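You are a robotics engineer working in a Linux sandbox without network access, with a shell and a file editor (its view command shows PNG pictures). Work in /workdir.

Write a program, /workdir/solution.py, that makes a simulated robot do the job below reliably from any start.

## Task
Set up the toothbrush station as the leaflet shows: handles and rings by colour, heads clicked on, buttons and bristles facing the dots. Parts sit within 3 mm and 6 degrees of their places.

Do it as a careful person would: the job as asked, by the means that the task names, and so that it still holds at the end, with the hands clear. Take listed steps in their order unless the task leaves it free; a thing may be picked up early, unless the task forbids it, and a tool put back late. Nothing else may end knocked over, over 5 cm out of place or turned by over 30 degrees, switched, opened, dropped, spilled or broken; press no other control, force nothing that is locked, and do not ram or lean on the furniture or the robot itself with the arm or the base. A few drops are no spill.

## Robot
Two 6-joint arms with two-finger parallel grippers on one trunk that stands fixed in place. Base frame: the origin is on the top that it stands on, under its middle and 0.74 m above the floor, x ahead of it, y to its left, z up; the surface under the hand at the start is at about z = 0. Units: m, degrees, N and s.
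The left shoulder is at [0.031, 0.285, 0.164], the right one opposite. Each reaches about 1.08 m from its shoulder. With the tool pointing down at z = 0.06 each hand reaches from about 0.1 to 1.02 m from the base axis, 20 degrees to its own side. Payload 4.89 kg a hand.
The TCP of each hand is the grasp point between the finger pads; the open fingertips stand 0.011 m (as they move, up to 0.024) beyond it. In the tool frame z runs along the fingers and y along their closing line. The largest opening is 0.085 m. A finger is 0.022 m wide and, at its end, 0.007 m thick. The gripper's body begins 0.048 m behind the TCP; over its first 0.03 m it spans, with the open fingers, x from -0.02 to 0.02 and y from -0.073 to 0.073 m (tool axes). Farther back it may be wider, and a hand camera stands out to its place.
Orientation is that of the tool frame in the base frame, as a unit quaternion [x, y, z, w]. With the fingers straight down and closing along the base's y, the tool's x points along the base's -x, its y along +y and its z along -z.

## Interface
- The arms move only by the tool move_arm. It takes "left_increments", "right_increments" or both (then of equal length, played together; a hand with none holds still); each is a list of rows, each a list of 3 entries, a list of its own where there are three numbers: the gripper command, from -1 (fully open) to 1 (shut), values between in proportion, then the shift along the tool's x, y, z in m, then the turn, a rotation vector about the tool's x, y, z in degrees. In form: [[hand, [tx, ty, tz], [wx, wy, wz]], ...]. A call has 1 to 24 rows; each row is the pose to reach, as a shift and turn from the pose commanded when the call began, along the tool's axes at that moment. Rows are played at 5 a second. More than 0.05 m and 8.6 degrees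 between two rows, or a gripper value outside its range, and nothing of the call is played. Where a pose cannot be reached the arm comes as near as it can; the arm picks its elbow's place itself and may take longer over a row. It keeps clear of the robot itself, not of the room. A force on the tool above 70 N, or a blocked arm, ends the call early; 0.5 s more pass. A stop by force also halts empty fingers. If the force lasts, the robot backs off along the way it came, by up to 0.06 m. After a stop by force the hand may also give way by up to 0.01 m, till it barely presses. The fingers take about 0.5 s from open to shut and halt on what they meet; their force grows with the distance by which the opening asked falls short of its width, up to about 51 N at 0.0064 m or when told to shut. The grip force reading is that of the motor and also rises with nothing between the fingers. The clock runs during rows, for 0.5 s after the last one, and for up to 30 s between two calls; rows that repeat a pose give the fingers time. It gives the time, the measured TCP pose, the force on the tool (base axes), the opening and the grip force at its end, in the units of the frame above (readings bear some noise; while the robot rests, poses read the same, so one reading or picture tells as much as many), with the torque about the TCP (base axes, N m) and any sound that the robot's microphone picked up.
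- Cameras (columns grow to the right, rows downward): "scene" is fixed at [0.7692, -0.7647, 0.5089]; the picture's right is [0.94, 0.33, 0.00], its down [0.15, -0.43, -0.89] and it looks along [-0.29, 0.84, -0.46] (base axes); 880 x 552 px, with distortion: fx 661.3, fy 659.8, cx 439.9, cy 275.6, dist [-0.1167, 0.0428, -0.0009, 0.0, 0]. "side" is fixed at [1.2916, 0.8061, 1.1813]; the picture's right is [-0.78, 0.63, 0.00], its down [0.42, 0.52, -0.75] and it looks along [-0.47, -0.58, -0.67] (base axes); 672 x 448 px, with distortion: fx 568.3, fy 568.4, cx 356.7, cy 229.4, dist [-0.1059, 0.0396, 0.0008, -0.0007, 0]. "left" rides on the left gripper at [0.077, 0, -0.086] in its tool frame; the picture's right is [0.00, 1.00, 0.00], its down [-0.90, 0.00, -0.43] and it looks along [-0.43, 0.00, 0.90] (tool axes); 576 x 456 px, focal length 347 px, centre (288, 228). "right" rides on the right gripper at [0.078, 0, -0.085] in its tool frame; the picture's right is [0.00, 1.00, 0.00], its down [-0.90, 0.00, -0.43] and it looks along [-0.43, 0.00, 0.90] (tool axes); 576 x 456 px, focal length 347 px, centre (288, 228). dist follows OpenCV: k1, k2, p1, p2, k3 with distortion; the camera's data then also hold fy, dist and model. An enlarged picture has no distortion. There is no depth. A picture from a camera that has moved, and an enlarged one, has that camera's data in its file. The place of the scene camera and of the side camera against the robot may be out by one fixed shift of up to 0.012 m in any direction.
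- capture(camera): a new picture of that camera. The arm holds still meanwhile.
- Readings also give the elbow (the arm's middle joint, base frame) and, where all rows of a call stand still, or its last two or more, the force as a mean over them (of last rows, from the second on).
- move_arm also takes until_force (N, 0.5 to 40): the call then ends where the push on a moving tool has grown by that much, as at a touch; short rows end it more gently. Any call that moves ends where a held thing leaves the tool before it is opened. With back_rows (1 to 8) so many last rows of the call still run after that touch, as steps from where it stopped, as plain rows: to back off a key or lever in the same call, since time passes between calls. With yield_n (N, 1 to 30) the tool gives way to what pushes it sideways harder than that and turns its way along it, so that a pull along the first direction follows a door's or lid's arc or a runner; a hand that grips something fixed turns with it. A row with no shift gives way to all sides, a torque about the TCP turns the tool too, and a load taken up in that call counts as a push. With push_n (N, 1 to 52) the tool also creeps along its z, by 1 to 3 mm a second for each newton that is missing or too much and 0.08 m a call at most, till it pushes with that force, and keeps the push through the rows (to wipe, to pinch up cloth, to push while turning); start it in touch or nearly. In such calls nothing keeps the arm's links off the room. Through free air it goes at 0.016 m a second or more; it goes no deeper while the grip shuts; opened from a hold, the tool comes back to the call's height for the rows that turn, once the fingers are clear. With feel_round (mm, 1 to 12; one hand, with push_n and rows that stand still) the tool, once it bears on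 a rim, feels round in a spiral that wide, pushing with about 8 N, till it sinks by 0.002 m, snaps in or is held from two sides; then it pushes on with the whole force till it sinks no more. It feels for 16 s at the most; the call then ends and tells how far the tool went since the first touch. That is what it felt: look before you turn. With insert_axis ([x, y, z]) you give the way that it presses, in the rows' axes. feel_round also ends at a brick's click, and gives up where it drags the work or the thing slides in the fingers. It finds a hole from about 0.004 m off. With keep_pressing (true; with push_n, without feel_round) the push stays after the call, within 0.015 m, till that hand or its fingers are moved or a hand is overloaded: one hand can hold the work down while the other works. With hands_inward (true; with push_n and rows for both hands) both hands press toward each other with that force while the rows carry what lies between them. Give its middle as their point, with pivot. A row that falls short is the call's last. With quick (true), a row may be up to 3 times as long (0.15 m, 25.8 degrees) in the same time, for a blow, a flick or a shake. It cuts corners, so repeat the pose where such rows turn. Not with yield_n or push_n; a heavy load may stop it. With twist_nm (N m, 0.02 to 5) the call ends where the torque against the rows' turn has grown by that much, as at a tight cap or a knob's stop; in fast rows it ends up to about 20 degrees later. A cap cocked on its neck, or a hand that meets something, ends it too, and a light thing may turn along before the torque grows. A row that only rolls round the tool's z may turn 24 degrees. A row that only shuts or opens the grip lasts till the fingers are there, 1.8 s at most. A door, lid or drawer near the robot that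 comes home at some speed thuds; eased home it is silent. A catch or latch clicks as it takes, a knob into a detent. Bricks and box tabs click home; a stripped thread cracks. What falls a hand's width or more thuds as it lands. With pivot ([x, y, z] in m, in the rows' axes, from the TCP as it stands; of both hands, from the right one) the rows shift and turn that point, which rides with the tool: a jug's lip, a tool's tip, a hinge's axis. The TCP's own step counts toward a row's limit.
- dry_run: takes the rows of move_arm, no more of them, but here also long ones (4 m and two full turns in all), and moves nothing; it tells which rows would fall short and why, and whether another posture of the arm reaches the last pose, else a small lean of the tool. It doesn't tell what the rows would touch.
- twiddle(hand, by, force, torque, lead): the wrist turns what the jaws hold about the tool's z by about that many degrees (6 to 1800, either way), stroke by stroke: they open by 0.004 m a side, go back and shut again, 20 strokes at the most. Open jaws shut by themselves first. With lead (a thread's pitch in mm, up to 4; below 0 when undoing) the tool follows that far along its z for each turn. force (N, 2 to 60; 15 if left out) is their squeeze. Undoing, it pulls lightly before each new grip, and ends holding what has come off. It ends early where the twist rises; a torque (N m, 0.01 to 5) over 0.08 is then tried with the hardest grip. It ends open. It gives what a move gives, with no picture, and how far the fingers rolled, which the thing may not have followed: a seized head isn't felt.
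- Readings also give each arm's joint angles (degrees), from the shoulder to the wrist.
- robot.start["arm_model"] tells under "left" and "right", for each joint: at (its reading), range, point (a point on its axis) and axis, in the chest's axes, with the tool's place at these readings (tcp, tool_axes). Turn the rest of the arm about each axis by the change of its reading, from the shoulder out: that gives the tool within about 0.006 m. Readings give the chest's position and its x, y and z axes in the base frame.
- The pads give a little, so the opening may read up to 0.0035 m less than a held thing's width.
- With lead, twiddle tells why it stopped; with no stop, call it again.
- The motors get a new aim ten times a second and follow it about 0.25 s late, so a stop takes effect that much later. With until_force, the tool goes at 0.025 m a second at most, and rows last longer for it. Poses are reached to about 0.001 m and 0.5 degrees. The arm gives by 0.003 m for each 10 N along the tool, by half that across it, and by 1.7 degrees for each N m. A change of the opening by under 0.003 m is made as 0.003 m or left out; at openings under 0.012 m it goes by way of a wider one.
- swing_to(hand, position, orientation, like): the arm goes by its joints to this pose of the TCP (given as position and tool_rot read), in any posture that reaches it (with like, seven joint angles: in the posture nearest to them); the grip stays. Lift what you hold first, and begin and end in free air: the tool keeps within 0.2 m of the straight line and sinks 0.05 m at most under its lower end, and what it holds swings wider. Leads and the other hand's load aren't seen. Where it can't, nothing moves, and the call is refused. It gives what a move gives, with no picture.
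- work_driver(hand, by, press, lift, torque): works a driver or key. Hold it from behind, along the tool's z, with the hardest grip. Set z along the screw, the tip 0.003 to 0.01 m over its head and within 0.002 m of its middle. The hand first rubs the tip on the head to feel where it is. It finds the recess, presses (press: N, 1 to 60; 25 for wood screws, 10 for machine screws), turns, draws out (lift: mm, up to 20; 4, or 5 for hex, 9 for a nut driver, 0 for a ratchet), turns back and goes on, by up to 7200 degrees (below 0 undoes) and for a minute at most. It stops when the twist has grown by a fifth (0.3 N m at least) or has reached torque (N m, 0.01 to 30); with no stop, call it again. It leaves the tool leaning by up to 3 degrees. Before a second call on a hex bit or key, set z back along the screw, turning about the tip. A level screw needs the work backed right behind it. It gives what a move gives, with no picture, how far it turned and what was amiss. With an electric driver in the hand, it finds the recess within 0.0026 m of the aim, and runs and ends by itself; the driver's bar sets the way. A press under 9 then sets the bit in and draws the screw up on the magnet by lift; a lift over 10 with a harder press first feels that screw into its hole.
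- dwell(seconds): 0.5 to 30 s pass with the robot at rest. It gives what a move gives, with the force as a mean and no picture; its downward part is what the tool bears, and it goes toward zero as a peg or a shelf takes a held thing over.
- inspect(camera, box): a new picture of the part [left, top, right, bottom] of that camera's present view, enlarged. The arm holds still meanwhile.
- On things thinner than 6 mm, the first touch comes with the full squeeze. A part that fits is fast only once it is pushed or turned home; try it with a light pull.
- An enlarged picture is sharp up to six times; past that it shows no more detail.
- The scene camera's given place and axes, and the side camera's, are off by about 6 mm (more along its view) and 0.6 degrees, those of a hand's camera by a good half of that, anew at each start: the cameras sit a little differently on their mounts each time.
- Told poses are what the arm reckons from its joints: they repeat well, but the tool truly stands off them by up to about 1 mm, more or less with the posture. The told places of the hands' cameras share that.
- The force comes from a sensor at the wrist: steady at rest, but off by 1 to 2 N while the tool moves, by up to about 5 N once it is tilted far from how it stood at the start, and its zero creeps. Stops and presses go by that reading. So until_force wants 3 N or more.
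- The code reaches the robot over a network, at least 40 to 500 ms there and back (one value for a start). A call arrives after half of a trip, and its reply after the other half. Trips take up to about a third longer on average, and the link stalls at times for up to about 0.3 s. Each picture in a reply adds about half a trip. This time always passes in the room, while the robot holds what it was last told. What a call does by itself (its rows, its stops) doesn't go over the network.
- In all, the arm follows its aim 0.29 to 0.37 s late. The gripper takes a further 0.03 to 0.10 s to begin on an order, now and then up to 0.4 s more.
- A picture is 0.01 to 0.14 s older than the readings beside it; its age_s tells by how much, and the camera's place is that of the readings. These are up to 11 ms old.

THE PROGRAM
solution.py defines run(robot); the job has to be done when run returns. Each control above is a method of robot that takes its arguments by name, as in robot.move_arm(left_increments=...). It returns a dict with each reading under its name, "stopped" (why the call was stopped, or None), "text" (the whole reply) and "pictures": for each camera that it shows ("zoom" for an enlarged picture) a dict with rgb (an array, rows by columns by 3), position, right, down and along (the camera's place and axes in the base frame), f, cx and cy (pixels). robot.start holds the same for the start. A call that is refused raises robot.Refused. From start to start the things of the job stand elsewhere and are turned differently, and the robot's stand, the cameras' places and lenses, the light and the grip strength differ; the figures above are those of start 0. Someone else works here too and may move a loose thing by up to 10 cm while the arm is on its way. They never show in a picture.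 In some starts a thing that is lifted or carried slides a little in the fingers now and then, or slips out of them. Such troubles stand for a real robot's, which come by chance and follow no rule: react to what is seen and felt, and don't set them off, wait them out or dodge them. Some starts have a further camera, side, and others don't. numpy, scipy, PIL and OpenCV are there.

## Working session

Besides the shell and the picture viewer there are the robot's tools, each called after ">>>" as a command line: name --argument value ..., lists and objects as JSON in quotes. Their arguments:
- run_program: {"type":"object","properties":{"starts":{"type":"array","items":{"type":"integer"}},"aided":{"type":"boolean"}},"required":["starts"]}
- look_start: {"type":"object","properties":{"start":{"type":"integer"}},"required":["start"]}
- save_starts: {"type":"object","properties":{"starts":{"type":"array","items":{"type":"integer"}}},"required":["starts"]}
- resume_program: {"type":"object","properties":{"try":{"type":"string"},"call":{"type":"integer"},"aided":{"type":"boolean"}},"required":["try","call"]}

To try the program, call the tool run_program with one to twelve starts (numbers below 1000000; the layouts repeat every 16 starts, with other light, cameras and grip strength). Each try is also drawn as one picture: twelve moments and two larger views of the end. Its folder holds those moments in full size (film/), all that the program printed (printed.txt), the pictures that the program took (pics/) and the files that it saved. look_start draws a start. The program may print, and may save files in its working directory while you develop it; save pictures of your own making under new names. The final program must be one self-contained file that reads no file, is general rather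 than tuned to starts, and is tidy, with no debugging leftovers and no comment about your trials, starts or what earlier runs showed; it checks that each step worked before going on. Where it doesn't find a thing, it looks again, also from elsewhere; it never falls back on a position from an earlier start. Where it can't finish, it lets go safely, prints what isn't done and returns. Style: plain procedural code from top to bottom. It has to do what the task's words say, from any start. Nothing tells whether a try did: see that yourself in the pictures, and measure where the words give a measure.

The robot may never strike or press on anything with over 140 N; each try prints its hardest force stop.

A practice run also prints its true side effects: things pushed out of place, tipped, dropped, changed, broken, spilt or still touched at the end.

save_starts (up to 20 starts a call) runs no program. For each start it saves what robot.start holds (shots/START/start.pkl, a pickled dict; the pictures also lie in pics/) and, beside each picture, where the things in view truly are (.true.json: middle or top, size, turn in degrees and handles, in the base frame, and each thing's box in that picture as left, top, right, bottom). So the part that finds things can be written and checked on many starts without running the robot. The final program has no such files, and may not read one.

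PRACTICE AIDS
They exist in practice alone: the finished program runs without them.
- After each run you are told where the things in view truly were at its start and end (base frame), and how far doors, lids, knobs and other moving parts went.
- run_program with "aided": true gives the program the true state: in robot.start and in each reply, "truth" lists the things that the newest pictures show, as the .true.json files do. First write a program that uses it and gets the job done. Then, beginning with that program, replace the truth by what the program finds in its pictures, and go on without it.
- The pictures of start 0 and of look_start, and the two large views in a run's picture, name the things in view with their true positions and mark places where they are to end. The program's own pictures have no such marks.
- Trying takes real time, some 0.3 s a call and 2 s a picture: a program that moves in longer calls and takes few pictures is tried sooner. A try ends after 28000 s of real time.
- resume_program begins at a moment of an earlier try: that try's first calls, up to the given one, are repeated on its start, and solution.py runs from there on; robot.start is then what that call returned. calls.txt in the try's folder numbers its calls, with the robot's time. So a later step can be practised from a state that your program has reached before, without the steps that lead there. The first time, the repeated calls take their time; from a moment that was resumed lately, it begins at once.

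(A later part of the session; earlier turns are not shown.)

View /workdir/m1.png

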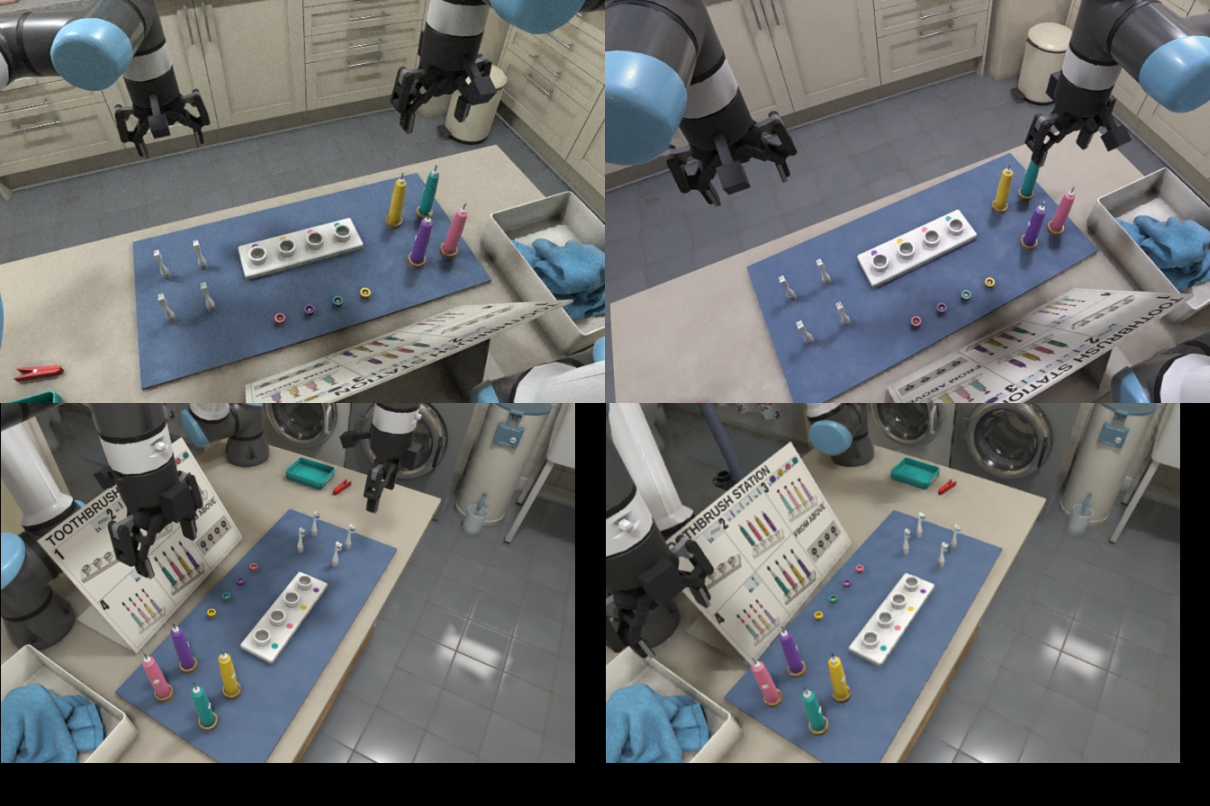

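```bash
cd /workdir && wc -l main.py debug.py && cat main.py
```

```text
  774 main.py
   66 debug.py
  840 total
"""Set up the toothbrush station: handles into the stand, rings on, heads clicked on.

Poses are 4 x 4 matrices in the base frame. A part's own frame has its origin in the
middle of its foot, z along its axis and x toward its button or bristles.
"""
import cv2
import numpy as np
from numpy.linalg import inv, norm
from scipy.optimize import least_squares, linear_sum_assignment
from scipy.spatial.transform import Rotation

# The kit, in metres.
BOARD_Z = 0.008
DECK_Z = 0.024
RIM_Z = 0.042
PEG_Z = 0.014
SOCKET_PITCH = 0.06
DOT_AHEAD = 0.0313
SHOULDER = 0.125
COLLAR_TOP = 0.133
HEIGHT = {"handle": 0.151, "ring": 0.008, "head": 0.077}
WIDTH = {"handle": 0.026, "ring": 0.019, "head": 0.0115}

# Hue, its tolerance and the least saturation of each colour.
COLOURS = {"teal": (172, 26, 0.25), "pink": (338, 22, 0.18),
           "yellow": (53, 16, 0.36), "purple": (275, 28, 0.22)}

# The robot.
TIP = 0.0245
GRIP_AT = {"handle": 0.1075, "ring": 0.0255, "head": 0.078}
OPENING = {"handle": 0.042, "ring": 0.034, "head": 0.03}
CRUISE_Z = 0.28
OTHER = {"left": "right", "right": "left"}
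SIDE = {"left": 1, "right": -1}

cell = {}


# ---------------------------------------------------------------- geometry

def frame(shift=(0, 0, 0), turn=(0, 0, 0)):
    pose = np.eye(4)
    pose[:3, :3] = Rotation.from_rotvec(turn, degrees=True).as_matrix()
    pose[:3, 3] = shift
    return pose


def upright(place, yaw=0.0):
    return frame(place, (0, 0, yaw))


def downward(place, yaw=0.0):
    return upright(place, yaw) @ frame(turn=(0, 180, 0))


def shifted(pose, shift):
    return frame(shift) @ pose


def raised(pose, z):
    return shifted(pose, (0, 0, z - pose[2, 3]))


def transform(pose, points):
    return np.asarray(points, float) @ pose[:3, :3].T + pose[:3, 3]


def turn_of(pose):
    return Rotation.from_matrix(pose[:3, :3]).as_rotvec(degrees=True)


def yaw_of(pose):
    return np.degrees(np.arctan2(pose[1, 0], pose[0, 0]))


def tilt_of(pose):
    return np.degrees(np.arccos(np.clip(pose[2, 2], -1, 1)))


def wrap(angle):
    return (angle + 180) % 360 - 180


def heading(angle):
    return np.array([np.cos(np.radians(angle)), np.sin(np.radians(angle)), 0.0])


def ramp(value, zero, one):
    return np.clip((value - zero) / (one - zero), 0, 1)


def lathe(*profile):
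    """Points on a solid of revolution, from (radius, height) pairs in mm."""
    a = np.linspace(0, 2 * np.pi, 48, endpoint=False)
    return np.vstack([np.c_[r * np.cos(a), r * np.sin(a), np.full(48, z)] for r, z in profile]) / 1000


def block(xs, ys, zs, rounding=0.0):
    """Points on a box given by its spans in mm, with rounded edges."""
    corners = np.array([(x, y, z) for x in xs for y in ys for z in zs], float)
    corners -= rounding * np.sign(corners - corners.mean(0))
    ball = lathe(*[(np.cos(a), np.sin(a)) for a in np.linspace(-np.pi / 2, np.pi / 2, 7)])[::4] * 1000
    return np.unique((corners[:, None] + rounding * ball).reshape(-1, 3), axis=0) / 1000


BODY = lathe((12, 0), (13, 1), (13, 85), (10.5, 124), (9.7, 125))
COLLAR = lathe((5.4, 125), (5.4, 132), (4.4, 133))
SHAFT = lathe((2, 133), (2, 150), (1, 151))
BUTTON = transform(frame((0, 0, 0.0745), (0, 90, 0)), lathe((5.5, 12.5), (5.5, 14.2)))
RING = lathe((9, 0), (9.5, 0.5), (9.5, 7.5), (9, 8))
FOOT = lathe((7.5, 0), (7.5, 20), (3.3, 42))
NECK = lathe((3.3, 42), (3.3, 55))
PLATE = block((-2.75, 2.75), (-5.75, 5.75), (55, 77), 2.2)
BRISTLES = block((2, 11.5), (-4.5, 4.5), (57, 75))
STAND = block((-37, 43), (-125, 125), (-16, 0))

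# Each shape is a union of convex pieces.
SHAPES = {"handle": [BODY], "ring": [RING], "head": [FOOT, NECK, PLATE, BRISTLES]}


# ---------------------------------------------------------------- moving

def note(reply):
    cell["reply"] = reply
    return reply


def tool_pose(hand):
    pose = np.eye(4)
    pose[:3, :3] = Rotation.from_quat(cell["reply"][hand + "_tool_rot"]).as_matrix()
    pose[:3, 3] = cell["reply"][hand + "_position"]
    return pose


def neutral_yaw(hand, place):
    """The tool's yaw at which the wrist's last joint is in the middle of its range."""
    dx, dy = place[0] - 0.06, place[1] - 0.42 * SIDE[hand]
    return np.degrees(np.arctan2(dy, dx) + SIDE[hand] * np.arcsin(0.127 / max(np.hypot(dx, dy), 0.2)))


def lean_and_yaw(hand, pose):
    """Split a tool orientation into its lean from straight down and its yaw."""
    lean = Rotation.align_vectors([pose[:3, 2]], [[0, 0, -1]])[0].as_rotvec(degrees=True)
    neutral = neutral_yaw(hand, pose[:3, 3])
    return lean, neutral + wrap(yaw_of(frame(turn=-lean) @ pose) + 180 - neutral)


def wrist_turn(hand, pose):
    return abs(lean_and_yaw(hand, pose)[1] - neutral_yaw(hand, pose[:3, 3]))


def play(hand, poses, **options):
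    """One call of move_arm through the given poses; keeps track of the commanded pose."""
    arm = cell[hand]
    steps = [inv(arm["aim"]) @ pose for pose in poses]
    rows = [[arm["grip"], step[:3, 3].tolist(), turn_of(step).tolist()] for step in steps]
    reply = note(cell["robot"].move_arm(**{hand + "_increments": rows}, **options))
    short = "out of reach" in reply["text"]
    if reply["stopped"] or short:
        arm["aim"] = tool_pose(hand)
        return False
    arm["aim"] = poses[-1]
    return True


def move(hand, *goals, step=0.04, **options):
    """Go through the goals along straight lines; False if the arm was stopped on the way."""
    arm = cell[hand]
    poses, start = [], arm["aim"]
    for goal in goals:
        (lean0, yaw0), (lean1, yaw1) = lean_and_yaw(hand, start), lean_and_yaw(hand, goal)
        way = goal[:3, 3] - start[:3, 3]
        count = max(norm(way) / step, (abs(yaw1 - yaw0) + norm(lean1 - lean0)) / 7.5)
        for t in np.linspace(0, 1, int(np.ceil(count)) + 1)[1:]:
            place = frame(start[:3, 3] + t * way, lean0 + t * (lean1 - lean0))
            poses.append(place @ downward((0, 0, 0), yaw0 + t * (yaw1 - yaw0)))
        start = goal
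    poses.append(start)
    for first in range(0, len(poses), 22):
        if not play(hand, poses[first:first + 22], **options):
            return False
    if abs(cell["reply"][hand + "_contact_force"][2]) < 3:
        error = inv(arm["aim"]) @ tool_pose(hand)
        arm["aim"] = arm["aim"] @ frame(0.3 * error[:3, 3], 0.3 * turn_of(error))
    return True


def travel(hand, goal, height=CRUISE_Z, step=0.04):
    """Go up, across and down to the goal."""
    start = cell[hand]["aim"]
    if norm(goal[:2, 3] - start[:2, 3]) < 0.004 and norm(turn_of(inv(start) @ goal)) < 5:
        return move(hand, goal, step=step)
    return move(hand, raised(start, max(height, start[2, 3])), raised(goal, max(height, goal[2, 3])),
                goal, step=step)


def settle(hand, goal):
    """Nudge the tool until it truly stands over the goal."""
    for _ in range(4):
        error = (goal[:3, 3] - tool_pose(hand)[:3, 3]) * (1, 1, 0)
        if norm(error) < 0.0004:
            break
        play(hand, [shifted(cell[hand]["aim"], 0.7 * error)] * 2)


def set_opening(hand, opening):
    cell[hand]["grip"] = float(np.clip(1 - 2 * opening / 0.085, -1, 1))
    play(hand, [cell[hand]["aim"]] * 2)
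    return cell["reply"][hand + "_width"]


def park(hand):
    spot = downward((0.44, 0.44 * SIDE[hand] - 0.04, 0.34))
    if norm(cell[hand]["aim"][:3, 3] - spot[:3, 3]) > 0.01:
        travel(hand, spot)


# ---------------------------------------------------------------- pictures

def camera_pose(picture):
    pose = np.eye(4)
    axes = np.column_stack([picture["right"], picture["down"], picture["along"]])
    pose[:3, :3] = Rotation.from_matrix(axes).as_matrix()
    pose[:3, 3] = picture["position"]
    return pose


def make_view(hand, picture):
    tool = camera_pose(picture) @ inv(cell[hand]["told_mount"])
    return {"hand": hand, "tool": tool, "camera": tool @ cell[hand]["mount"], "f": picture["f"],
            "centre": np.array([picture["cx"], picture["cy"]]) - 0.5, "rgb": picture["rgb"],
            "gain": cell[hand]["gain"], "opening": cell["reply"][hand + "_width"], "maps": {}}


def project(view, points):
    local = (np.asarray(points, float) - view["camera"][:3, 3]) @ view["camera"][:3, :3]
    return view["centre"] + view["f"] * local[..., :2] / np.maximum(local[..., 2:], 0.005)


def backproject(view, pixels, z):
    flat = (np.asarray(pixels, float) - view["centre"]) / view["f"]
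    rays = np.concatenate([flat, np.ones(flat.shape[:-1] + (1,))], -1) @ view["camera"][:3, :3].T
    eye = view["camera"][:3, 3]
    return eye + rays * (z - eye[2]) / np.minimum(rays[..., 2:], -0.05)


def look(hand, points=None, margin=0.015):
    """A picture of the hand's camera, enlarged on the given points if there are any."""
    whole = cell[hand]["picture"]
    size = np.array(whole["rgb"].shape[1::-1], float)
    if points is not None:
        view = {"camera": tool_pose(hand) @ cell[hand]["mount"], "f": whole["f"],
                "centre": np.array([whole["cx"], whole["cy"]])}
        pixels = project(view, points)
        pad = margin * whole["f"] / norm(np.mean(points, 0) - view["camera"][:3, 3])
        low, high = pixels.min(0) - pad, pixels.max(0) + pad
        box = size * max(np.max((high - low) / size), 1 / 6)
        if box[0] < 0.9 * size[0]:
            corner = np.clip((low + high - box) / 2, 0, size - box)
            reply = cell["robot"].inspect(camera=hand, box=[int(v) for v in (*corner, *(corner + box))])
            return make_view(hand, reply["pictures"]["zoom"])
    return make_view(hand, cell["robot"].capture(camera=hand)["pictures"][hand])


def stand_off(hand, place, bearing, slant, height=CRUISE_Z):
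    """Put the camera where it sees the place from the given bearing, slant degrees off the vertical."""
    mount = cell[hand]["mount"]
    eye = np.asarray(place) + heading(bearing) * (height - mount[2, 3] - place[2]) * np.tan(np.radians(slant))
    neutral = neutral_yaw(hand, eye)
    yaw = neutral + np.clip(wrap(bearing + 180 - neutral), -145, 145)
    x, y, _ = eye + mount[0, 3] * heading(yaw)
    return travel(hand, downward((max(x, 0.36), y, height), yaw))


def image_of(view):
    if "image" not in view["maps"]:
        view["maps"]["image"] = cv2.GaussianBlur(view["rgb"].astype(np.float32), (0, 0), 0.8) * view["gain"] / 255
    return view["maps"]["image"]


def colour_map(view, colour):
    """How much each pixel looks like the colour, from 0 to 1."""
    if colour not in view["maps"]:
        image = image_of(view)
        hue, saturation, value = cv2.split(cv2.cvtColor(image, cv2.COLOR_RGB2HSV))
        if colour == "white":
            blueness = (image[..., 2] - image[..., 0]) / (image[..., 2] + image[..., 0] + 0.02)
            likeness = ramp(blueness, 0.19, 0.05) * ramp(saturation, 0.4, 0.25) * ramp(value, 0.15, 0.25)
        else:
            middle, spread, least = COLOURS.get(colour, (220, 18, 0.2))
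            likeness = (ramp(np.abs(wrap(hue - middle)), spread + 5, spread - 5)
                        * ramp(saturation, least - 0.06, least + 0.06) * ramp(value, 0.04, 0.08))
        view["maps"][colour] = likeness.astype(np.float32)
    return view["maps"][colour]


def sample(image, pixels, outside=0.0):
    pixels = np.asarray(pixels, np.float32)
    grid = pixels.reshape(len(pixels), -1, 2)
    values = cv2.remap(image, grid, None, cv2.INTER_LINEAR, borderValue=(outside,) * 3)
    return values.reshape(pixels.shape[:-1] + image.shape[2:])


def paint(view, solids):
    """The pixels that convex solids, given by points in the base frame, cover."""
    mask = np.zeros(view["rgb"].shape[:2], np.uint8)
    for solid in solids:
        hull = cv2.convexHull(np.clip(project(view, solid), -5000, 5000).astype(np.float32))
        cv2.fillConvexPoly(mask, np.round(hull * 16).astype(np.int32), 1, shift=4)
    return mask


def fingers(view):
    half = 500 * view["opening"]
    tip = 1000 * TIP + 1 - 13 * (view["opening"] / 0.085) ** 3
    pieces = [block((-12, 12), (half - 0.5, half + 9), (tip - 40, tip)),
              block((-15, 15), (half + 6, half + 30), (-50, tip - 20))]
    return [transform(view["tool"], piece * (1, side, 1)) for piece in pieces for side in (1, -1)]


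# ---------------------------------------------------------------- fitting shapes to pictures

def outline(view, pieces, pose, hidden):
    """Points along the silhouette of a shape, in its own frame, and their outward normals."""
    points, normals = [], []
    for piece in pieces:
        pixels = project(view, transform(pose, piece))
        first = cv2.convexHull(pixels.astype(np.float32), returnPoints=False).ravel()
        second = np.roll(first, -1)
        sides = pixels[second] - pixels[first]
        lengths = norm(sides, axis=1) + 1e-9
        ends = np.cumsum(lengths)
        along = np.arange(0, ends[-1], max(2.0, ends[-1] / 250))
        k = np.searchsorted(ends, along)
        share = 1 - (ends[k] - along) / lengths[k]
        points.append(piece[first[k]] + share[:, None] * (piece[second[k]] - piece[first[k]]))
        normals.append(sides[k, ::-1] * (1, -1) / lengths[k, None])
    points, normals = np.vstack(points), np.vstack(normals)
    pixels = project(view, transform(pose, points))
    own = paint(view, [transform(pose, piece) for piece in pieces])
    free = (sample(own, pixels + 2.5 * normals, 1) == 0) & (sample(hidden, pixels, 1) == 0)
    return points[free], normals[free]


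def find_edges(view, likeness, pixels, normals, reach):
    """For each outline point, how far along its normal the picture's edge lies, and how clear it is."""
    steps = np.arange(-reach - 6, reach + 7)
    lines = pixels[:, None] + steps[:, None] * normals[:, None]
    total = np.cumsum(sample(likeness, lines, np.nan), 1)
    k = np.arange(6, len(steps) - 6)
    drop = np.nan_to_num((total[:, k - 1] - total[:, k - 5] - total[:, k + 4] + total[:, k]) / 4)
    best = np.argmax(drop * (1 - 0.4 * (steps[k] / reach) ** 2), 1)
    rows = np.arange(len(pixels))
    colours = sample(image_of(view), lines)
    change = np.pad(norm(colours[:, 2:] - colours[:, :-2], axis=2), ((0, 0), (1, 1)))
    near = k[best][:, None] + np.arange(-2, 3)
    peak = near[rows, np.argmax(change[rows[:, None], near], 1)]
    before, at, after = (change[rows, peak + i] for i in (-1, 0, 1))
    fine = np.clip(0.5 * (after - before) / np.maximum(2 * at - before - after, 1e-6), -0.5, 0.5)
    return steps[peak] + fine, drop[rows, best]


def layers_of(kind, colour, view, pose, sunk):
    """What shows of a part: (pieces, likeness, pixels to leave out) for each of its colours."""
    hidden = fingers(view) + [transform(pose, lathe((18.5, 0), (18.5, 1000 * sunk)))] * (sunk > 0)
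    likeness = colour_map(view, colour)
    if kind == "button":
        return [([BUTTON], 1 - likeness, paint(view, hidden) | (1 - paint(view, [transform(pose, BODY)])))]
    if kind != "handle":
        return [(SHAPES[kind], likeness, paint(view, hidden))]
    top = [transform(pose, SHAFT), transform(pose @ frame((0, 0, SHOULDER)), RING)]
< truncated lines 376-462 >
...12:
        return None
    share = ramp((tint - outer) @ (inner - outer) / norm(inner - outer) ** 2, 0.3, 0.7) * (radius < 0.0085)
    if share[disc].mean() < 0.85 or share[radius > 0.0078].sum() > 0.25 * np.sum((radius > 0.0078) & (radius < 0.0085)):
        return None
    middle = place - grid[best] + np.sum(grid * share[..., None], (0, 1)) / share.sum()
    return project(view, middle), inner / outer


def stand_from_dots(views, stand, reach):
    """The stand's pose from the dots near where they are expected, or None if under two show."""
    found = [(index, backproject(view, dot[0], DECK_Z)) for view in views
             for index, place in enumerate(dot_places(stand)) if (dot := read_dot(view, place, reach))]
    if len({index for index, _ in found}) < 2:
        return None

    def misses(x):
        places = dot_places(upright((x[0], x[1], DECK_Z), x[2]))
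        return np.concatenate([places[index] - seen for index, seen in found])

    best = least_squares(misses, [*stand[:2, 3], yaw_of(stand)], loss="soft_l1", f_scale=0.0003, x_scale=[1, 1, 500])
    return upright((*best.x[:2], DECK_Z), best.x[2]) if np.median(np.abs(best.fun)) < 0.002 else None


def board_mask(view):
    """The pixels that show the work board or something on it."""
    blue = cv2.morphologyEx((colour_map(view, "blue") > 0.7).astype(np.uint8), cv2.MORPH_OPEN, np.ones((5, 5), np.uint8))
    blue &= paint(view, [block((280, 740), (-560, 420), (8, 8))])
    contours = cv2.findContours(blue, cv2.RETR_EXTERNAL, cv2.CHAIN_APPROX_SIMPLE)[0]
    mask = np.zeros_like(blue)
    if contours:
        cv2.fillConvexPoly(mask, cv2.convexHull(max(contours, key=cv2.contourArea)), 1)
    return mask


def spot_stand(view):
    """The stand is the white slab on the board with four dots along one side."""
    white = (colour_map(view, "white") > 0.5).astype(np.uint8) & board_mask(view)
    white = cv2.morphologyEx(white, cv2.MORPH_OPEN, np.ones((9, 9), np.uint8))
    contours = cv2.findContours(white, cv2.RETR_EXTERNAL, cv2.CHAIN_APPROX_NONE)[0]
    for contour in sorted(contours, key=cv2.contourArea, reverse=True)[:3]:
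        edge = backproject(view, contour[:, 0], DECK_Z - 0.004)[:, :2]
        middle, sides, angle = cv2.minAreaRect((edge * 1000).astype(np.float32))
        if not (220 < max(sides) < 290 and 60 < min(sides) < 115):
            continue
        for yaw in angle + 90 * (sides[0] > sides[1]) + np.array([0, 180]):
            guess = upright((middle[0] / 1000, middle[1] / 1000, DECK_Z), yaw) @ frame((-0.003, 0, 0))
            stand = stand_from_dots([view], guess, 0.008)
            if stand is not None:
                return stand
    return None


def find_stand(hand):
    for x, y, z, yaw in ((0.47, -0.08, 0.34, 0), (0.5, -0.2, 0.34, 20), (0.5, 0.04, 0.34, -20),
                         (0.53, -0.1, 0.36, 90), (0.53, -0.06, 0.36, -90)):
        travel(hand, downward((x, y, z), yaw))
        stand = spot_stand(look(hand))
        if stand is not None:
            return stand
    raise RuntimeError("the stand wasn't found")


def calibrate(hand):
    """Find the camera's true mount, its white balance and the dots' colours from views round the stand."""
    arm = cell[hand]
    stand = find_stand(hand)
    views, sightings = [], []
    for turn, slant, height in ((-90, 12, 0.28), (-45, 22, 0.25), (0, 8, 0.22), (0, 20, 0.32),
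                                (45, 12, 0.25), (90, 22, 0.28)):
        stand_off(hand, stand[:3, 3], 180 + turn, slant, height)
        view = look(hand, dot_places(stand), 0.03)
        views.append(view)
        seen = spot_stand(view)
        seen = stand_from_dots([view], stand, 0.016) if seen is None else seen
        if seen is not None:
            sightings += [(view, index, *dot) for index, place in enumerate(dot_places(seen))
                          if (dot := read_dot(view, place, 0.004))]
    if len(sightings) < 12:
        raise RuntimeError("the dots on the stand can't be made out")

    def mount(x):
        return arm["told_mount"] @ frame(x[:3] / 1000, x[3:6] / 10)

    def pose(x):
        return upright((x[6] / 1000, x[7] / 1000, DECK_Z), x[8] / 5)

    def misses(x):
        places = dot_places(pose(x))
        return np.concatenate([(project(dict(view, camera=view["tool"] @ mount(x)), places[index]) - pixel)
                               * 350 / view["f"] for view, index, pixel, _ in sightings] + [x[:6] * 0.02])

    start = np.r_[np.zeros(6), stand[:2, 3] * 1000, yaw_of(stand) * 5]
    best = least_squares(misses, least_squares(misses, start).x, loss="soft_l1", f_scale=0.2)
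    if np.median(np.abs(best.fun)) > 0.5:
        return False
    arm["mount"], cell["stand"] = mount(best.x), pose(best.x)

    deck = transform(cell["stand"], [(x, y, 0) for x in (-0.028, 0.024) for y in (-0.115, -0.06, 0, 0.06, 0.115)])
    whites = np.vstack([sample(image_of(view), project(dict(view, camera=view["tool"] @ arm["mount"]), deck))
                        / view["gain"] for view in views])
    whites = whites[(whites.max(1) < 0.97) & (whites.min(1) > 0.35)]
    if len(whites) > 3:
        arm["gain"] = np.clip(np.median(whites.mean(1, keepdims=True) / whites, 0), 0.85, 1.15).astype(np.float32)

    tints = [[tint for _, i, _, tint in sightings if i == index] for index in range(4)]
    if not all(tints):
        return False
    hues = cv2.cvtColor(np.float32([[np.mean(tint, 0) for tint in tints]]), cv2.COLOR_RGB2HSV)[0, :, 0]
    order = linear_sum_assignment([[abs(wrap(hue - c[0])) for c in COLOURS.values()] for hue in hues])[1]
    cell["colours"] = [list(COLOURS)[k] for k in order]
    return True


# ---------------------------------------------------------------- finding parts

def spot_parts(views, kind, colour):
    """Poses of the loose parts of this kind and colour that the pictures show, the best first."""
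    found = []
    for view in views:
        mask = (colour_map(view, colour) > 0.5).astype(np.uint8) & (1 - paint(view, fingers(view)))
        if kind != "handle":
            mask &= board_mask(view) & (1 - paint(view, [transform(cell["stand"], STAND * (1.1, 1.03, 1))]))
        count, _, stats, middles = cv2.connectedComponentsWithStats(mask)
        for k in range(1, count):
            base = PEG_Z if kind == "ring" else BOARD_Z
            x, y, _ = backproject(view, middles[k], base + HEIGHT[kind] * 0.5)
            pose = upright((x, y, base), yaw_of(cell["stand"]))
            area = paint(view, [transform(pose, piece) for piece in SHAPES[kind]]).sum()
            if not (0.3 < x < 0.72 and -0.55 < y < 0.4 and 0.35 * area < stats[k, cv2.CC_STAT_AREA] < 2 * area):
                continue
            pose, _ = fit(views, kind, colour, pose, (10, 10, 0, 0, 0, 0), 0.01)
            found.append((overlap(views, kind, colour, pose), pose))
    poses = []
    for score, pose in sorted(found, key=lambda entry: -entry[0]):
        if score > 0.35 and all(norm(pose[:2, 3] - other[:2, 3]) > 0.014 for other in poses):
            poses.append(pose)
    return poses


def survey(hand, kind, colours):
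    views = []
    for y in {"handle": (-0.27, -0.38), "ring": (-0.16, -0.02), "head": (0.08, 0.2)}[kind]:
        travel(hand, downward((0.46, y, 0.33)))
        views.append(look(hand))
    return {colour: spot_parts(views, kind, colour) for colour in colours}


def extent(kind, pose):
    return transform(pose, np.vstack(SHAPES[kind] + [SHAFT] * (kind == "handle")))


def button_yaw(hand, colour, pose, sunk):
    """Look round an upright handle until its button shows; returns its pose with x toward the button."""
    facing = yaw_of(pose)
    for bearing in facing + np.array([0, 90, -90, 180, 45, -45]):
        for _ in range(2):
            stand_off(hand, transform(pose, (0, 0, 0.075)), bearing, 28)
            view = look(hand, extent("handle", pose), 0.012)
            pose, quality = fit([view], "handle", colour, pose, (5, 5, 0, 0.3, 0.3, 0), 0.008, sunk)
            if quality < 0.4:
                break
            eye = view["camera"][:3, 3] - pose[:3, 3]
            seen_from = np.degrees(np.arctan2(eye[1], eye[0]))
            turns = seen_from - yaw_of(pose) + np.arange(-70, 71, 2)
            face = BUTTON[48:].mean(0) + (BUTTON[48:] - BUTTON[48:].mean(0)) * 0.7
            pale = (1 - colour_map(view, colour)) * ramp(image_of(view).min(2), 0.1, 0.2)
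            scores = [sample(pale, project(view, transform(pose @ upright((0, 0, 0), turn), face))).mean()
                      for turn in turns]
            if max(scores) < 0.75:
                break
            guess = pose @ upright((0, 0, 0), np.mean(turns[np.array(scores) > max(scores) - 0.05]))
            turned, quality = fit([view], "button", colour, guess, (0, 0, 1, 0, 0, 10), 0.002)
            if quality < 0.4:
                break
            pose = raised(turned, pose[2, 3])
            if abs(wrap(yaw_of(pose) - seen_from)) < 25:
                return pose
            bearing = yaw_of(pose)
    return None


# ---------------------------------------------------------------- picking and placing

def pick(hand, kind, colour, pose, turn):
    """Grip an upright part from above; returns its pose in the tool's frame, or None."""
    def grip_pose():
        return downward(pose[:3, 3] + (0, 0, GRIP_AT[kind]), yaw_of(pose) + turn)

    cell[hand]["grip"] = 1 - 2 * OPENING[kind] / 0.085
    travel(hand, raised(grip_pose(), pose[2, 3] + HEIGHT[kind] + TIP + 0.015))
    view = look(hand, extent(kind, pose))
    pose, quality = fit([view], kind, colour, pose, (5, 5, 0, 0, 0, 10 * (kind == "head")), 0.006,
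                        0.013 * (kind == "handle"))
    if quality < 0.5:
        return None
    move(hand, raised(grip_pose(), cell[hand]["aim"][2, 3]))
    if not move(hand, grip_pose(), step=0.005, until_force=6):
        return None
    settle(hand, grip_pose())
    if abs(set_opening(hand, 0) - WIDTH[kind]) > 0.003:
        return None
    held = inv(tool_pose(hand)) @ pose
    held[1, 3] = 0
    return held


def check_hold(hand, kind, colour, held):
    view = look(hand, extent(kind, tool_pose(hand) @ held), 0.012)
    pose, quality = fit([view], kind, colour, view["tool"] @ held, (2, 2, 2, 3, 3, 0), 0.006)
    return inv(view["tool"]) @ pose, quality


def carry(hand, goal, held, clear):
    return travel(hand, goal, clear + held[2, 3], 0.02)


def place_handle(hand, index, pose):
    colour = cell["colours"][index]
    pose = button_yaw(hand, colour, pose, 0.013)
    if pose is None:
        return False
    turn = min((90, -90), key=lambda t: wrist_turn(hand, downward(pose[:3, 3], yaw_of(pose) + t)))
    held = pick(hand, "handle", colour, pose, turn)
    if held is None:
        return False
    move(hand, shifted(cell[hand]["aim"], (0, 0, 0.04)), step=0.01)
    check_hold(hand, "handle", colour, held)
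    carry(hand, raised(socket_pose(cell["stand"], index), RIM_Z + 0.012) @ inv(held), held, 0.19)
    stand = stand_from_dots([look(hand)], cell["stand"], 0.005)
    if stand is not None:
        cell["stand"] = stand
    check_hold(hand, "handle", colour, held)
    goal = socket_pose(cell["stand"], index) @ inv(held)
    move(hand, shifted(goal, (0, 0, 0.022)))
    settle(hand, goal)
    move(hand, shifted(cell[hand]["aim"], (0, 0, -0.026)), step=0.002, until_force=5)
    depth = tool_pose(hand)[2, 3] - goal[2, 3]
    set_opening(hand, OPENING["handle"])
    cell["handles"][index] = button_yaw(hand, colour, socket_pose(cell["stand"], index), 0.019)
    return abs(depth) < 0.003


def find_seat(hand, index):
    colour, pose = cell["colours"][index], cell["handles"][index]
    view = look(hand, extent("handle", pose), 0.012)
    return fit([view], "handle", colour, pose, (3, 3, 0, 0.3, 0.3, 0), 0.004, 0.019)


def place_ring(hand, index, pose):
    colour = cell["colours"][index]
    held = pick(hand, "ring", colour, pose, 90)
    if held is None:
        return False
    move(hand, shifted(cell[hand]["aim"], (0, 0, 0.04)), step=0.01)
    check_hold(hand, "ring", colour, held)
    handle = cell["handles"][index]
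    carry(hand, shifted(handle @ frame((0, 0, 0.166)) @ inv(held), 0.035 * heading(yaw_of(handle) + 90)), held, 0.2)
    handle, _ = find_seat(hand, index)
    check_hold(hand, "ring", colour, held)
    goal = upright(transform(handle, (0, 0, SHOULDER)), yaw_of(cell["stand"])) @ inv(held)
    move(hand, shifted(goal, (0, 0, 0.035)), shifted(goal, (0, 0, 0.014)), step=0.01)
    settle(hand, goal)
    move(hand, shifted(cell[hand]["aim"], (0, 0, -0.017)), step=0.002, until_force=4)
    depth = tool_pose(hand)[2, 3] - goal[2, 3]
    set_opening(hand, OPENING["ring"])
    return abs(depth) < 0.003


def place_head(hand, index, pose):
    held = pick(hand, "head", "white", pose, 0)
    if held is None:
        return False
    move(hand, shifted(cell[hand]["aim"], (0, 0, 0.04)), step=0.01)
    check_hold(hand, "head", "white", held)
    handle = cell["handles"][index]
    carry(hand, shifted(handle @ frame((0, 0, 0.161)) @ inv(held), 0.035 * heading(yaw_of(handle))), held, 0.25)
    handle, _ = find_seat(hand, index)
    check_hold(hand, "head", "white", held)
    goal = upright(transform(handle, (0, 0, COLLAR_TOP)), yaw_of(cell["stand"])) @ inv(held)
    move(hand, shifted(goal, (0, 0, 0.028)), shifted(goal, (0, 0, 0.022)), step=0.01)
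    settle(hand, goal)
    move(hand, shifted(cell[hand]["aim"], (0, 0, -0.018)), step=0.002, until_force=4)
    depth = tool_pose(hand)[2, 3] - goal[2, 3]
    snapped = False
    if depth < 0.015:
        for _ in range(14):
            play(hand, [shifted(cell[hand]["aim"], (0, 0, -d)) for d in (0.0015, 0.003)])
            snapped = "snap" in cell["reply"]["text"]
            if snapped or cell["reply"][hand + "_contact_force"][2] > 55:
                break
        play(hand, [raised(cell[hand]["aim"], tool_pose(hand)[2, 3] - 0.001)] * 2)
    set_opening(hand, OPENING["head"])
    return snapped


def run(robot):
    cell.update(robot=robot, reply=robot.start, handles={})
    for hand in OTHER:
        picture = robot.start["pictures"][hand]
        mount = inv(tool_pose(hand)) @ camera_pose(picture)
        cell[hand] = {"aim": tool_pose(hand), "grip": -1.0, "picture": picture, "told_mount": mount,
                      "mount": mount, "gain": np.ones(3, np.float32)}
    for hand in ("left", "right"):
        park(OTHER[hand])
        print("calibrated", calibrate(hand), cell["colours"])
    found = survey("right", "handle", COLOURS)
    for index, colour in enumerate(cell["colours"]):
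        print("HANDLE", colour, place_handle("right", index, found[colour][0]))
    found = survey("right", "ring", COLOURS)
    for index, colour in enumerate(cell["colours"]):
        print("RING", colour, place_ring("right", index, found[colour][0]))
    park("right")
    found = survey("left", "head", ["white"])["white"]
    for index in range(4):
        print("HEAD", index, place_head("left", index, found[index]))
    park("left")
```

```bash
cd /workdir && cat debug.py build.sh an.py mont.py; ls runs; cat runs/009_start1/printed.txt | head -80
```

```text
# ======== practice-only logging ========
import pickle as _pk, time as _time, traceback as _tb
_log = open("dbg.txt", "w")
_fits, _views, _ims = [], [], []
def _p(*a):
    print(*a, file=_log, flush=True)
def _ps(T):
    return "[%.1f %.1f %.1f] yaw %.1f tilt %.1f" % (*(T[:3, 3] * 1e3), yaw_of(T), tilt_of(T))
_make_view, _fit, _play, _run = make_view, fit, play, run
def make_view(hand, picture):
    v = _make_view(hand, picture); v["id"] = len(_views); v["truth"] = cell.get("_truth"); _views.append(v)
    if len(_views) > 12: _views[-12]["maps"].clear()
    return v
def _truth_near(view, kind, T):
    name = {"handle": "toothbrush handle", "button": "toothbrush handle", "ring": "marker ring", "head": "brush head"}[kind]
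    mid = transform(T, (0.002 * (kind == "head"), 0, HEIGHT.get(kind, 0.151) / 2))
    ts = [t for t in (view.get("truth") or []) if t["name"] == name]
    if not ts: return ""
    t = min(ts, key=lambda t: norm(np.array(t["centre"]) - mid))
    return "| est-true %s dyaw %.1f truetilt %s" % (np.round((mid - t["centre"]) * 1e3, 1), wrap(yaw_of(T) - t["yaw"] + 90), t["tilt"])
def fit(views, kind, colour, pose, slack, *a, **k):
    T, q = _fit(views, kind, colour, pose, slack, *a, **k)
    import sys
    who = sys._getframe(1).f_code.co_name
    _fits.append((who, [v["id"] for v in views], kind, colour, pose, slack, a, k, T, q))
    D = inv(pose) @ T
    if q > 0.3 or not who.startswith("spot"):
        _p("  fit#%d %s v%s %s %s q=%.2f %s d=%s r=%s %s" % (len(_fits) - 1, who, [v["id"] for v in views], kind, colour, q, _ps(T), np.round(D[:3, 3] * 1e3, 1), np.round(turn_of(D), 1), _truth_near(views[-1], kind, T)))
    return T, q
def play(hand, poses, **o):
    ok = _play(hand, poses, **o)
    r = cell["reply"]
    extra = [l[:170] for l in r["text"].split("\n") if not l.startswith(("left_", "right_", "chest", "time", "left joints", "right joints"))]
    _p("  t%.0f %s %s F%s w%.1f %s %s" % (r["time"], hand[0], np.round(np.array(r[hand + "_position"]) * 1e3, 1), r[hand + "_contact_force"], r[hand + "_width"] * 1e3, o or "", extra or ""))
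    return ok
def _trace(name):
    f = globals()[name]
    def g(*a, **k):
        _p(">", name, *[x for x in a if isinstance(x, (str, int))])
        out = f(*a, **k)
        _p("<", name, _ps(out) if isinstance(out, np.ndarray) and out.shape == (4, 4) else out if isinstance(out, (bool, str, float, np.bool_, type(None))) else "")
        return out
    globals()[name] = g
for _n in list(globals()):
    if _n.startswith(("place_", "calibrate", "pick", "find_stand", "survey", "seek", "right_", "put_", "check_")) and callable(globals()[_n]): _trace(_n)
class _Spy:
    def __init__(s, r): s.r = r
    def __getattr__(s, n):
        f = getattr(s.r, n)
        if n not in ("capture", "inspect"): return f
        def g(**k):
            out = f(**k); cell["_truth"] = out.get("truth"); return out
        return g
def run(robot):
    try:
        _run(_Spy(robot))
    finally:
        for h in OTHER:
            if h in cell:
                D = inv(cell[h]["told_mount"]) @ cell[h]["mount"]; _p("mount", h, np.round(D[:3, 3] * 1e3, 2), np.round(turn_of(D), 2), cell[h]["gain"])
        _p("cpu", _time.process_time())
        for v in _views:
            v["maps"] = {}; v["rgb"] = cv2.imencode(".jpg", v["rgb"], [cv2.IMWRITE_JPEG_QUALITY, 97, cv2.IMWRITE_JPEG_SAMPLING_FACTOR, cv2.IMWRITE_JPEG_SAMPLING_FACTOR_444])[1]
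        _pk.dump((_views, _fits, {k: v for k, v in cell.items() if k in ("stand", "colours")}), open("dbg.pkl", "wb"))
cat /workdir/main.py /workdir/debug.py > /workdir/solution.py && python3 -m py_compile /workdir/solution.py
import pickle, numpy as np, cv2, sys
import main as m
from mont import mont
def load(run):
    import glob
    d=glob.glob(f'runs/{run:03d}_*')[0]
    V,F,C=pickle.load(open(d+'/dbg.pkl','rb'))
    for v in V: v['rgb']=cv2.imdecode(v['rgb'],1)
    m.cell.update(C)
    return V,F,C
def bgr(v): return np.ascontiguousarray(v['rgb'][...,::-1])
def draw(v,kind,T,col=(0,0,255),im=None):
    im=bgr(v) if im is None else im
    pieces={'button':[m.BUTTON],'handle':[m.BODY,m.COLLAR,m.SHAFT]}.get(kind) or m.SHAPES[kind]
    for p in pieces:
        h=cv2.convexHull(m.project(v,m.transform(T,p)).astype(np.float32))
        cv2.polylines(im,[np.round(h*16).astype(np.int32)],True,col,1,cv2.LINE_AA,4)
    return im
def label(im,t):
    cv2.putText(im,t,(4,18),0,0.6,(0,0,0),3); cv2.putText(im,t,(4,18),0,0.6,(255,255,255),1); return im
def show_fits(run,ids,out='m1.png',cols=4,scale=0.75):
    V,F,C=load(run); ims=[]
    for i in ids:
        who,vs,kind,colour,p0,slack,a,k,T,q=F[i]
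        for j in vs: ims.append(label(draw(V[j],kind,T),f'#{i} v{j} {who} {kind} q={q:.2f}'))
    mont(ims,out,cols,scale)
def show_views(run,ids,out='m1.png',cols=4,scale=0.75):
    V,F,C=load(run); mont([label(bgr(V[j]),f'v{j}') for j in ids],out,cols,scale)
import sys, cv2, numpy as np
def mont(files, out, cols, scale=1.0):
    ims=[cv2.imread(f) if isinstance(f,str) else f for f in files]
    ims=[cv2.resize(i,None,fx=scale,fy=scale,interpolation=cv2.INTER_AREA if scale<1 else cv2.INTER_CUBIC) for i in ims]
    h=max(i.shape[0] for i in ims); w=max(i.shape[1] for i in ims)
    rows=(len(ims)+cols-1)//cols
    M=np.zeros((rows*h,cols*w,3),np.uint8)
    for k,i in enumerate(ims):
        M[(k//cols)*h:(k//cols)*h+i.shape[0],(k%cols)*w:(k%cols)*w+i.shape[1]]=i
    cv2.imwrite(out,M)
if __name__=='__main__':
    mont(sys.argv[4:],sys.argv[1],int(sys.argv[2]),float(sys.argv[3]))
002_start5
003_start5
004_start0
005_start0
006_start0
007_start0
008_start0
009_start1
calibrated True ['teal', 'pink', 'yellow', 'purple']
calibrated True ['teal', 'pink', 'yellow', 'purple']
HANDLE teal True
HANDLE pink True
HANDLE yellow True
HANDLE purple True
RING teal True
RING pink True
RING yellow True
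RING purple True
HEAD 0 True
HEAD 1 True
HEAD 2 True
HEAD 3 True
```

```bash
cd /workdir && sed -n 370,470p main.py
```

```text
        return [(SHAPES[kind], likeness, paint(view, hidden))]
    top = [transform(pose, SHAFT), transform(pose @ frame((0, 0, SHOULDER)), RING)]
    return [([BODY], likeness, paint(view, hidden + top))]


def fit(views, kind, colour, pose, slack, reach=0.004, sunk=0.0):
    """Refine a part's pose on its edges. slack: how far it may shift (mm) and turn (degrees) in its frame.

    Returns the pose and the share of its outline that lies on an edge of the pictures.
    """
    slack = np.asarray(slack, float)
    x = np.zeros(6)

    def placed(values):
        return pose @ frame(values[:3] * slack[:3] / 1000, values[3:] * slack[3:])

    for span in (reach, reach, reach / 2, 0.0015, 0.001, 0.001):
        now, matches, count = placed(x), [], 0
        for view in views:
            scale = norm(transform(now, SHAPES.get(kind, [BUTTON])[0].mean(0)) - view["camera"][:3, 3]) / view["f"]
            for pieces, likeness, hidden in layers_of(kind, colour, view, now, sunk):
                points, normals = outline(view, pieces, now, hidden)
                if len(points) == 0:
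                    continue
                pixels = project(view, transform(now, points))
                offsets, clarity = find_edges(view, likeness, pixels, normals, max(3, int(span / scale)))
                good = clarity > 0.25
                count += len(points)
                matches.append((view, points[good], normals[good], (pixels + offsets[:, None] * normals)[good],
                                max(0.7, 0.00012 / scale), scale))
        if sum(len(match[1]) for match in matches) < 12:
            return pose, 0.0

        def misses(values):
            at = placed(values)
            return np.concatenate([np.sum((project(view, transform(at, points)) - edges) * normals, 1) / unit
                                   for view, points, normals, edges, unit, _ in matches])

        for _ in range(6):
            miss = misses(x)
            slopes = np.column_stack([(misses(x + 1e-3 * e) - miss) / 1e-3 for e in np.eye(6)])
            width = max(1.0, 1.5 * np.median(np.abs(miss)))
            weights = 0.1 / (1 + (miss / width) ** 2 / 2) ** 2
            x -= np.linalg.solve(slopes.T @ (weights[:, None] * slopes) + np.eye(6), slopes.T @ (weights * miss) + x)
    return placed(x), float(np.sum(np.abs(misses(x)) < 2.5) / count)


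def overlap(views, kind, colour, pose):
    """How well a part at this pose explains the pictures, up to 1."""
    scores = []
    for view in views:
        inside = paint(view, [transform(pose, piece) for piece in SHAPES[kind]])
        seen = 1 - paint(view, fingers(view))
        band = max(2, int(0.003 * view["f"] / norm(pose[:3, 3] - view["camera"][:3, 3])))
        around = cv2.dilate(inside, np.ones((2 * band + 1,) * 2, np.uint8)) - inside
        if np.sum(inside & seen) > 20 and np.any(around & seen):
            likeness = colour_map(view, colour)
            scores.append(likeness[(inside & seen) > 0].mean() - likeness[(around & seen) > 0].mean())
    return float(np.mean(scores)) if scores else 0.0


# ---------------------------------------------------------------- the stand and the cameras' mounts

def socket_pose(stand, index):
    return stand @ frame((0, (index - 1.5) * SOCKET_PITCH, 0))


def dot_places(stand):
    return transform(stand, [(DOT_AHEAD, (index - 1.5) * SOCKET_PITCH, 0) for index in range(4)])


def read_dot(view, place, reach):
    """The pixel and colour of the dot within reach of the place, or None."""
    cells = np.arange(-72, 73) * 0.00025
    grid = np.dstack([*np.meshgrid(cells, cells), np.zeros((145, 145))])
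    radius = norm(grid, axis=2)
    for search in (reach, 0.002):
        patch = sample(image_of(view), project(view, place + grid), np.nan)
        if np.isnan(patch[radius < 0.009]).any():
            return None
        patch = np.nan_to_num(patch)
        tint = patch / (patch.sum(2, keepdims=True) + 0.05)
        chroma = norm(tint - tint.mean(2, keepdims=True), axis=2).astype(np.float32)
        disc, rim = radius < 0.0055, (radius > 0.008) & (radius < 0.0105)
        contrast = cv2.filter2D(chroma, -1, (disc / disc.sum() - rim / rim.sum())[28:-28, 28:-28])
        best = np.unravel_index(np.argmax(np.where(radius <= search, contrast, -1)), radius.shape)
        place = place + grid[best]
    inner, outer = np.median(tint[disc], 0), np.median(tint[rim], 0)
    if norm(inner - outer) < 0.012:
        return None
    share = ramp((tint - outer) @ (inner - outer) / norm(inner - outer) ** 2, 0.3, 0.7) * (radius < 0.0085)
    if share[disc].mean() < 0.85 or share[radius > 0.0078].sum() > 0.25 * np.sum((radius > 0.0078) & (radius < 0.0085)):
        return None
    middle = place - grid[best] + np.sum(grid * share[..., None], (0, 1)) / share.sum()
    return project(view, middle), inner / outer


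def stand_from_dots(views, stand, reach):
    """The stand's pose from the dots near where they are expected, or None if under two show."""
    found = [(index, backproject(view, dot[0], DECK_Z)) for view in views
             for index, place in enumerate(dot_places(stand)) if (dot := read_dot(view, place, reach))]
```

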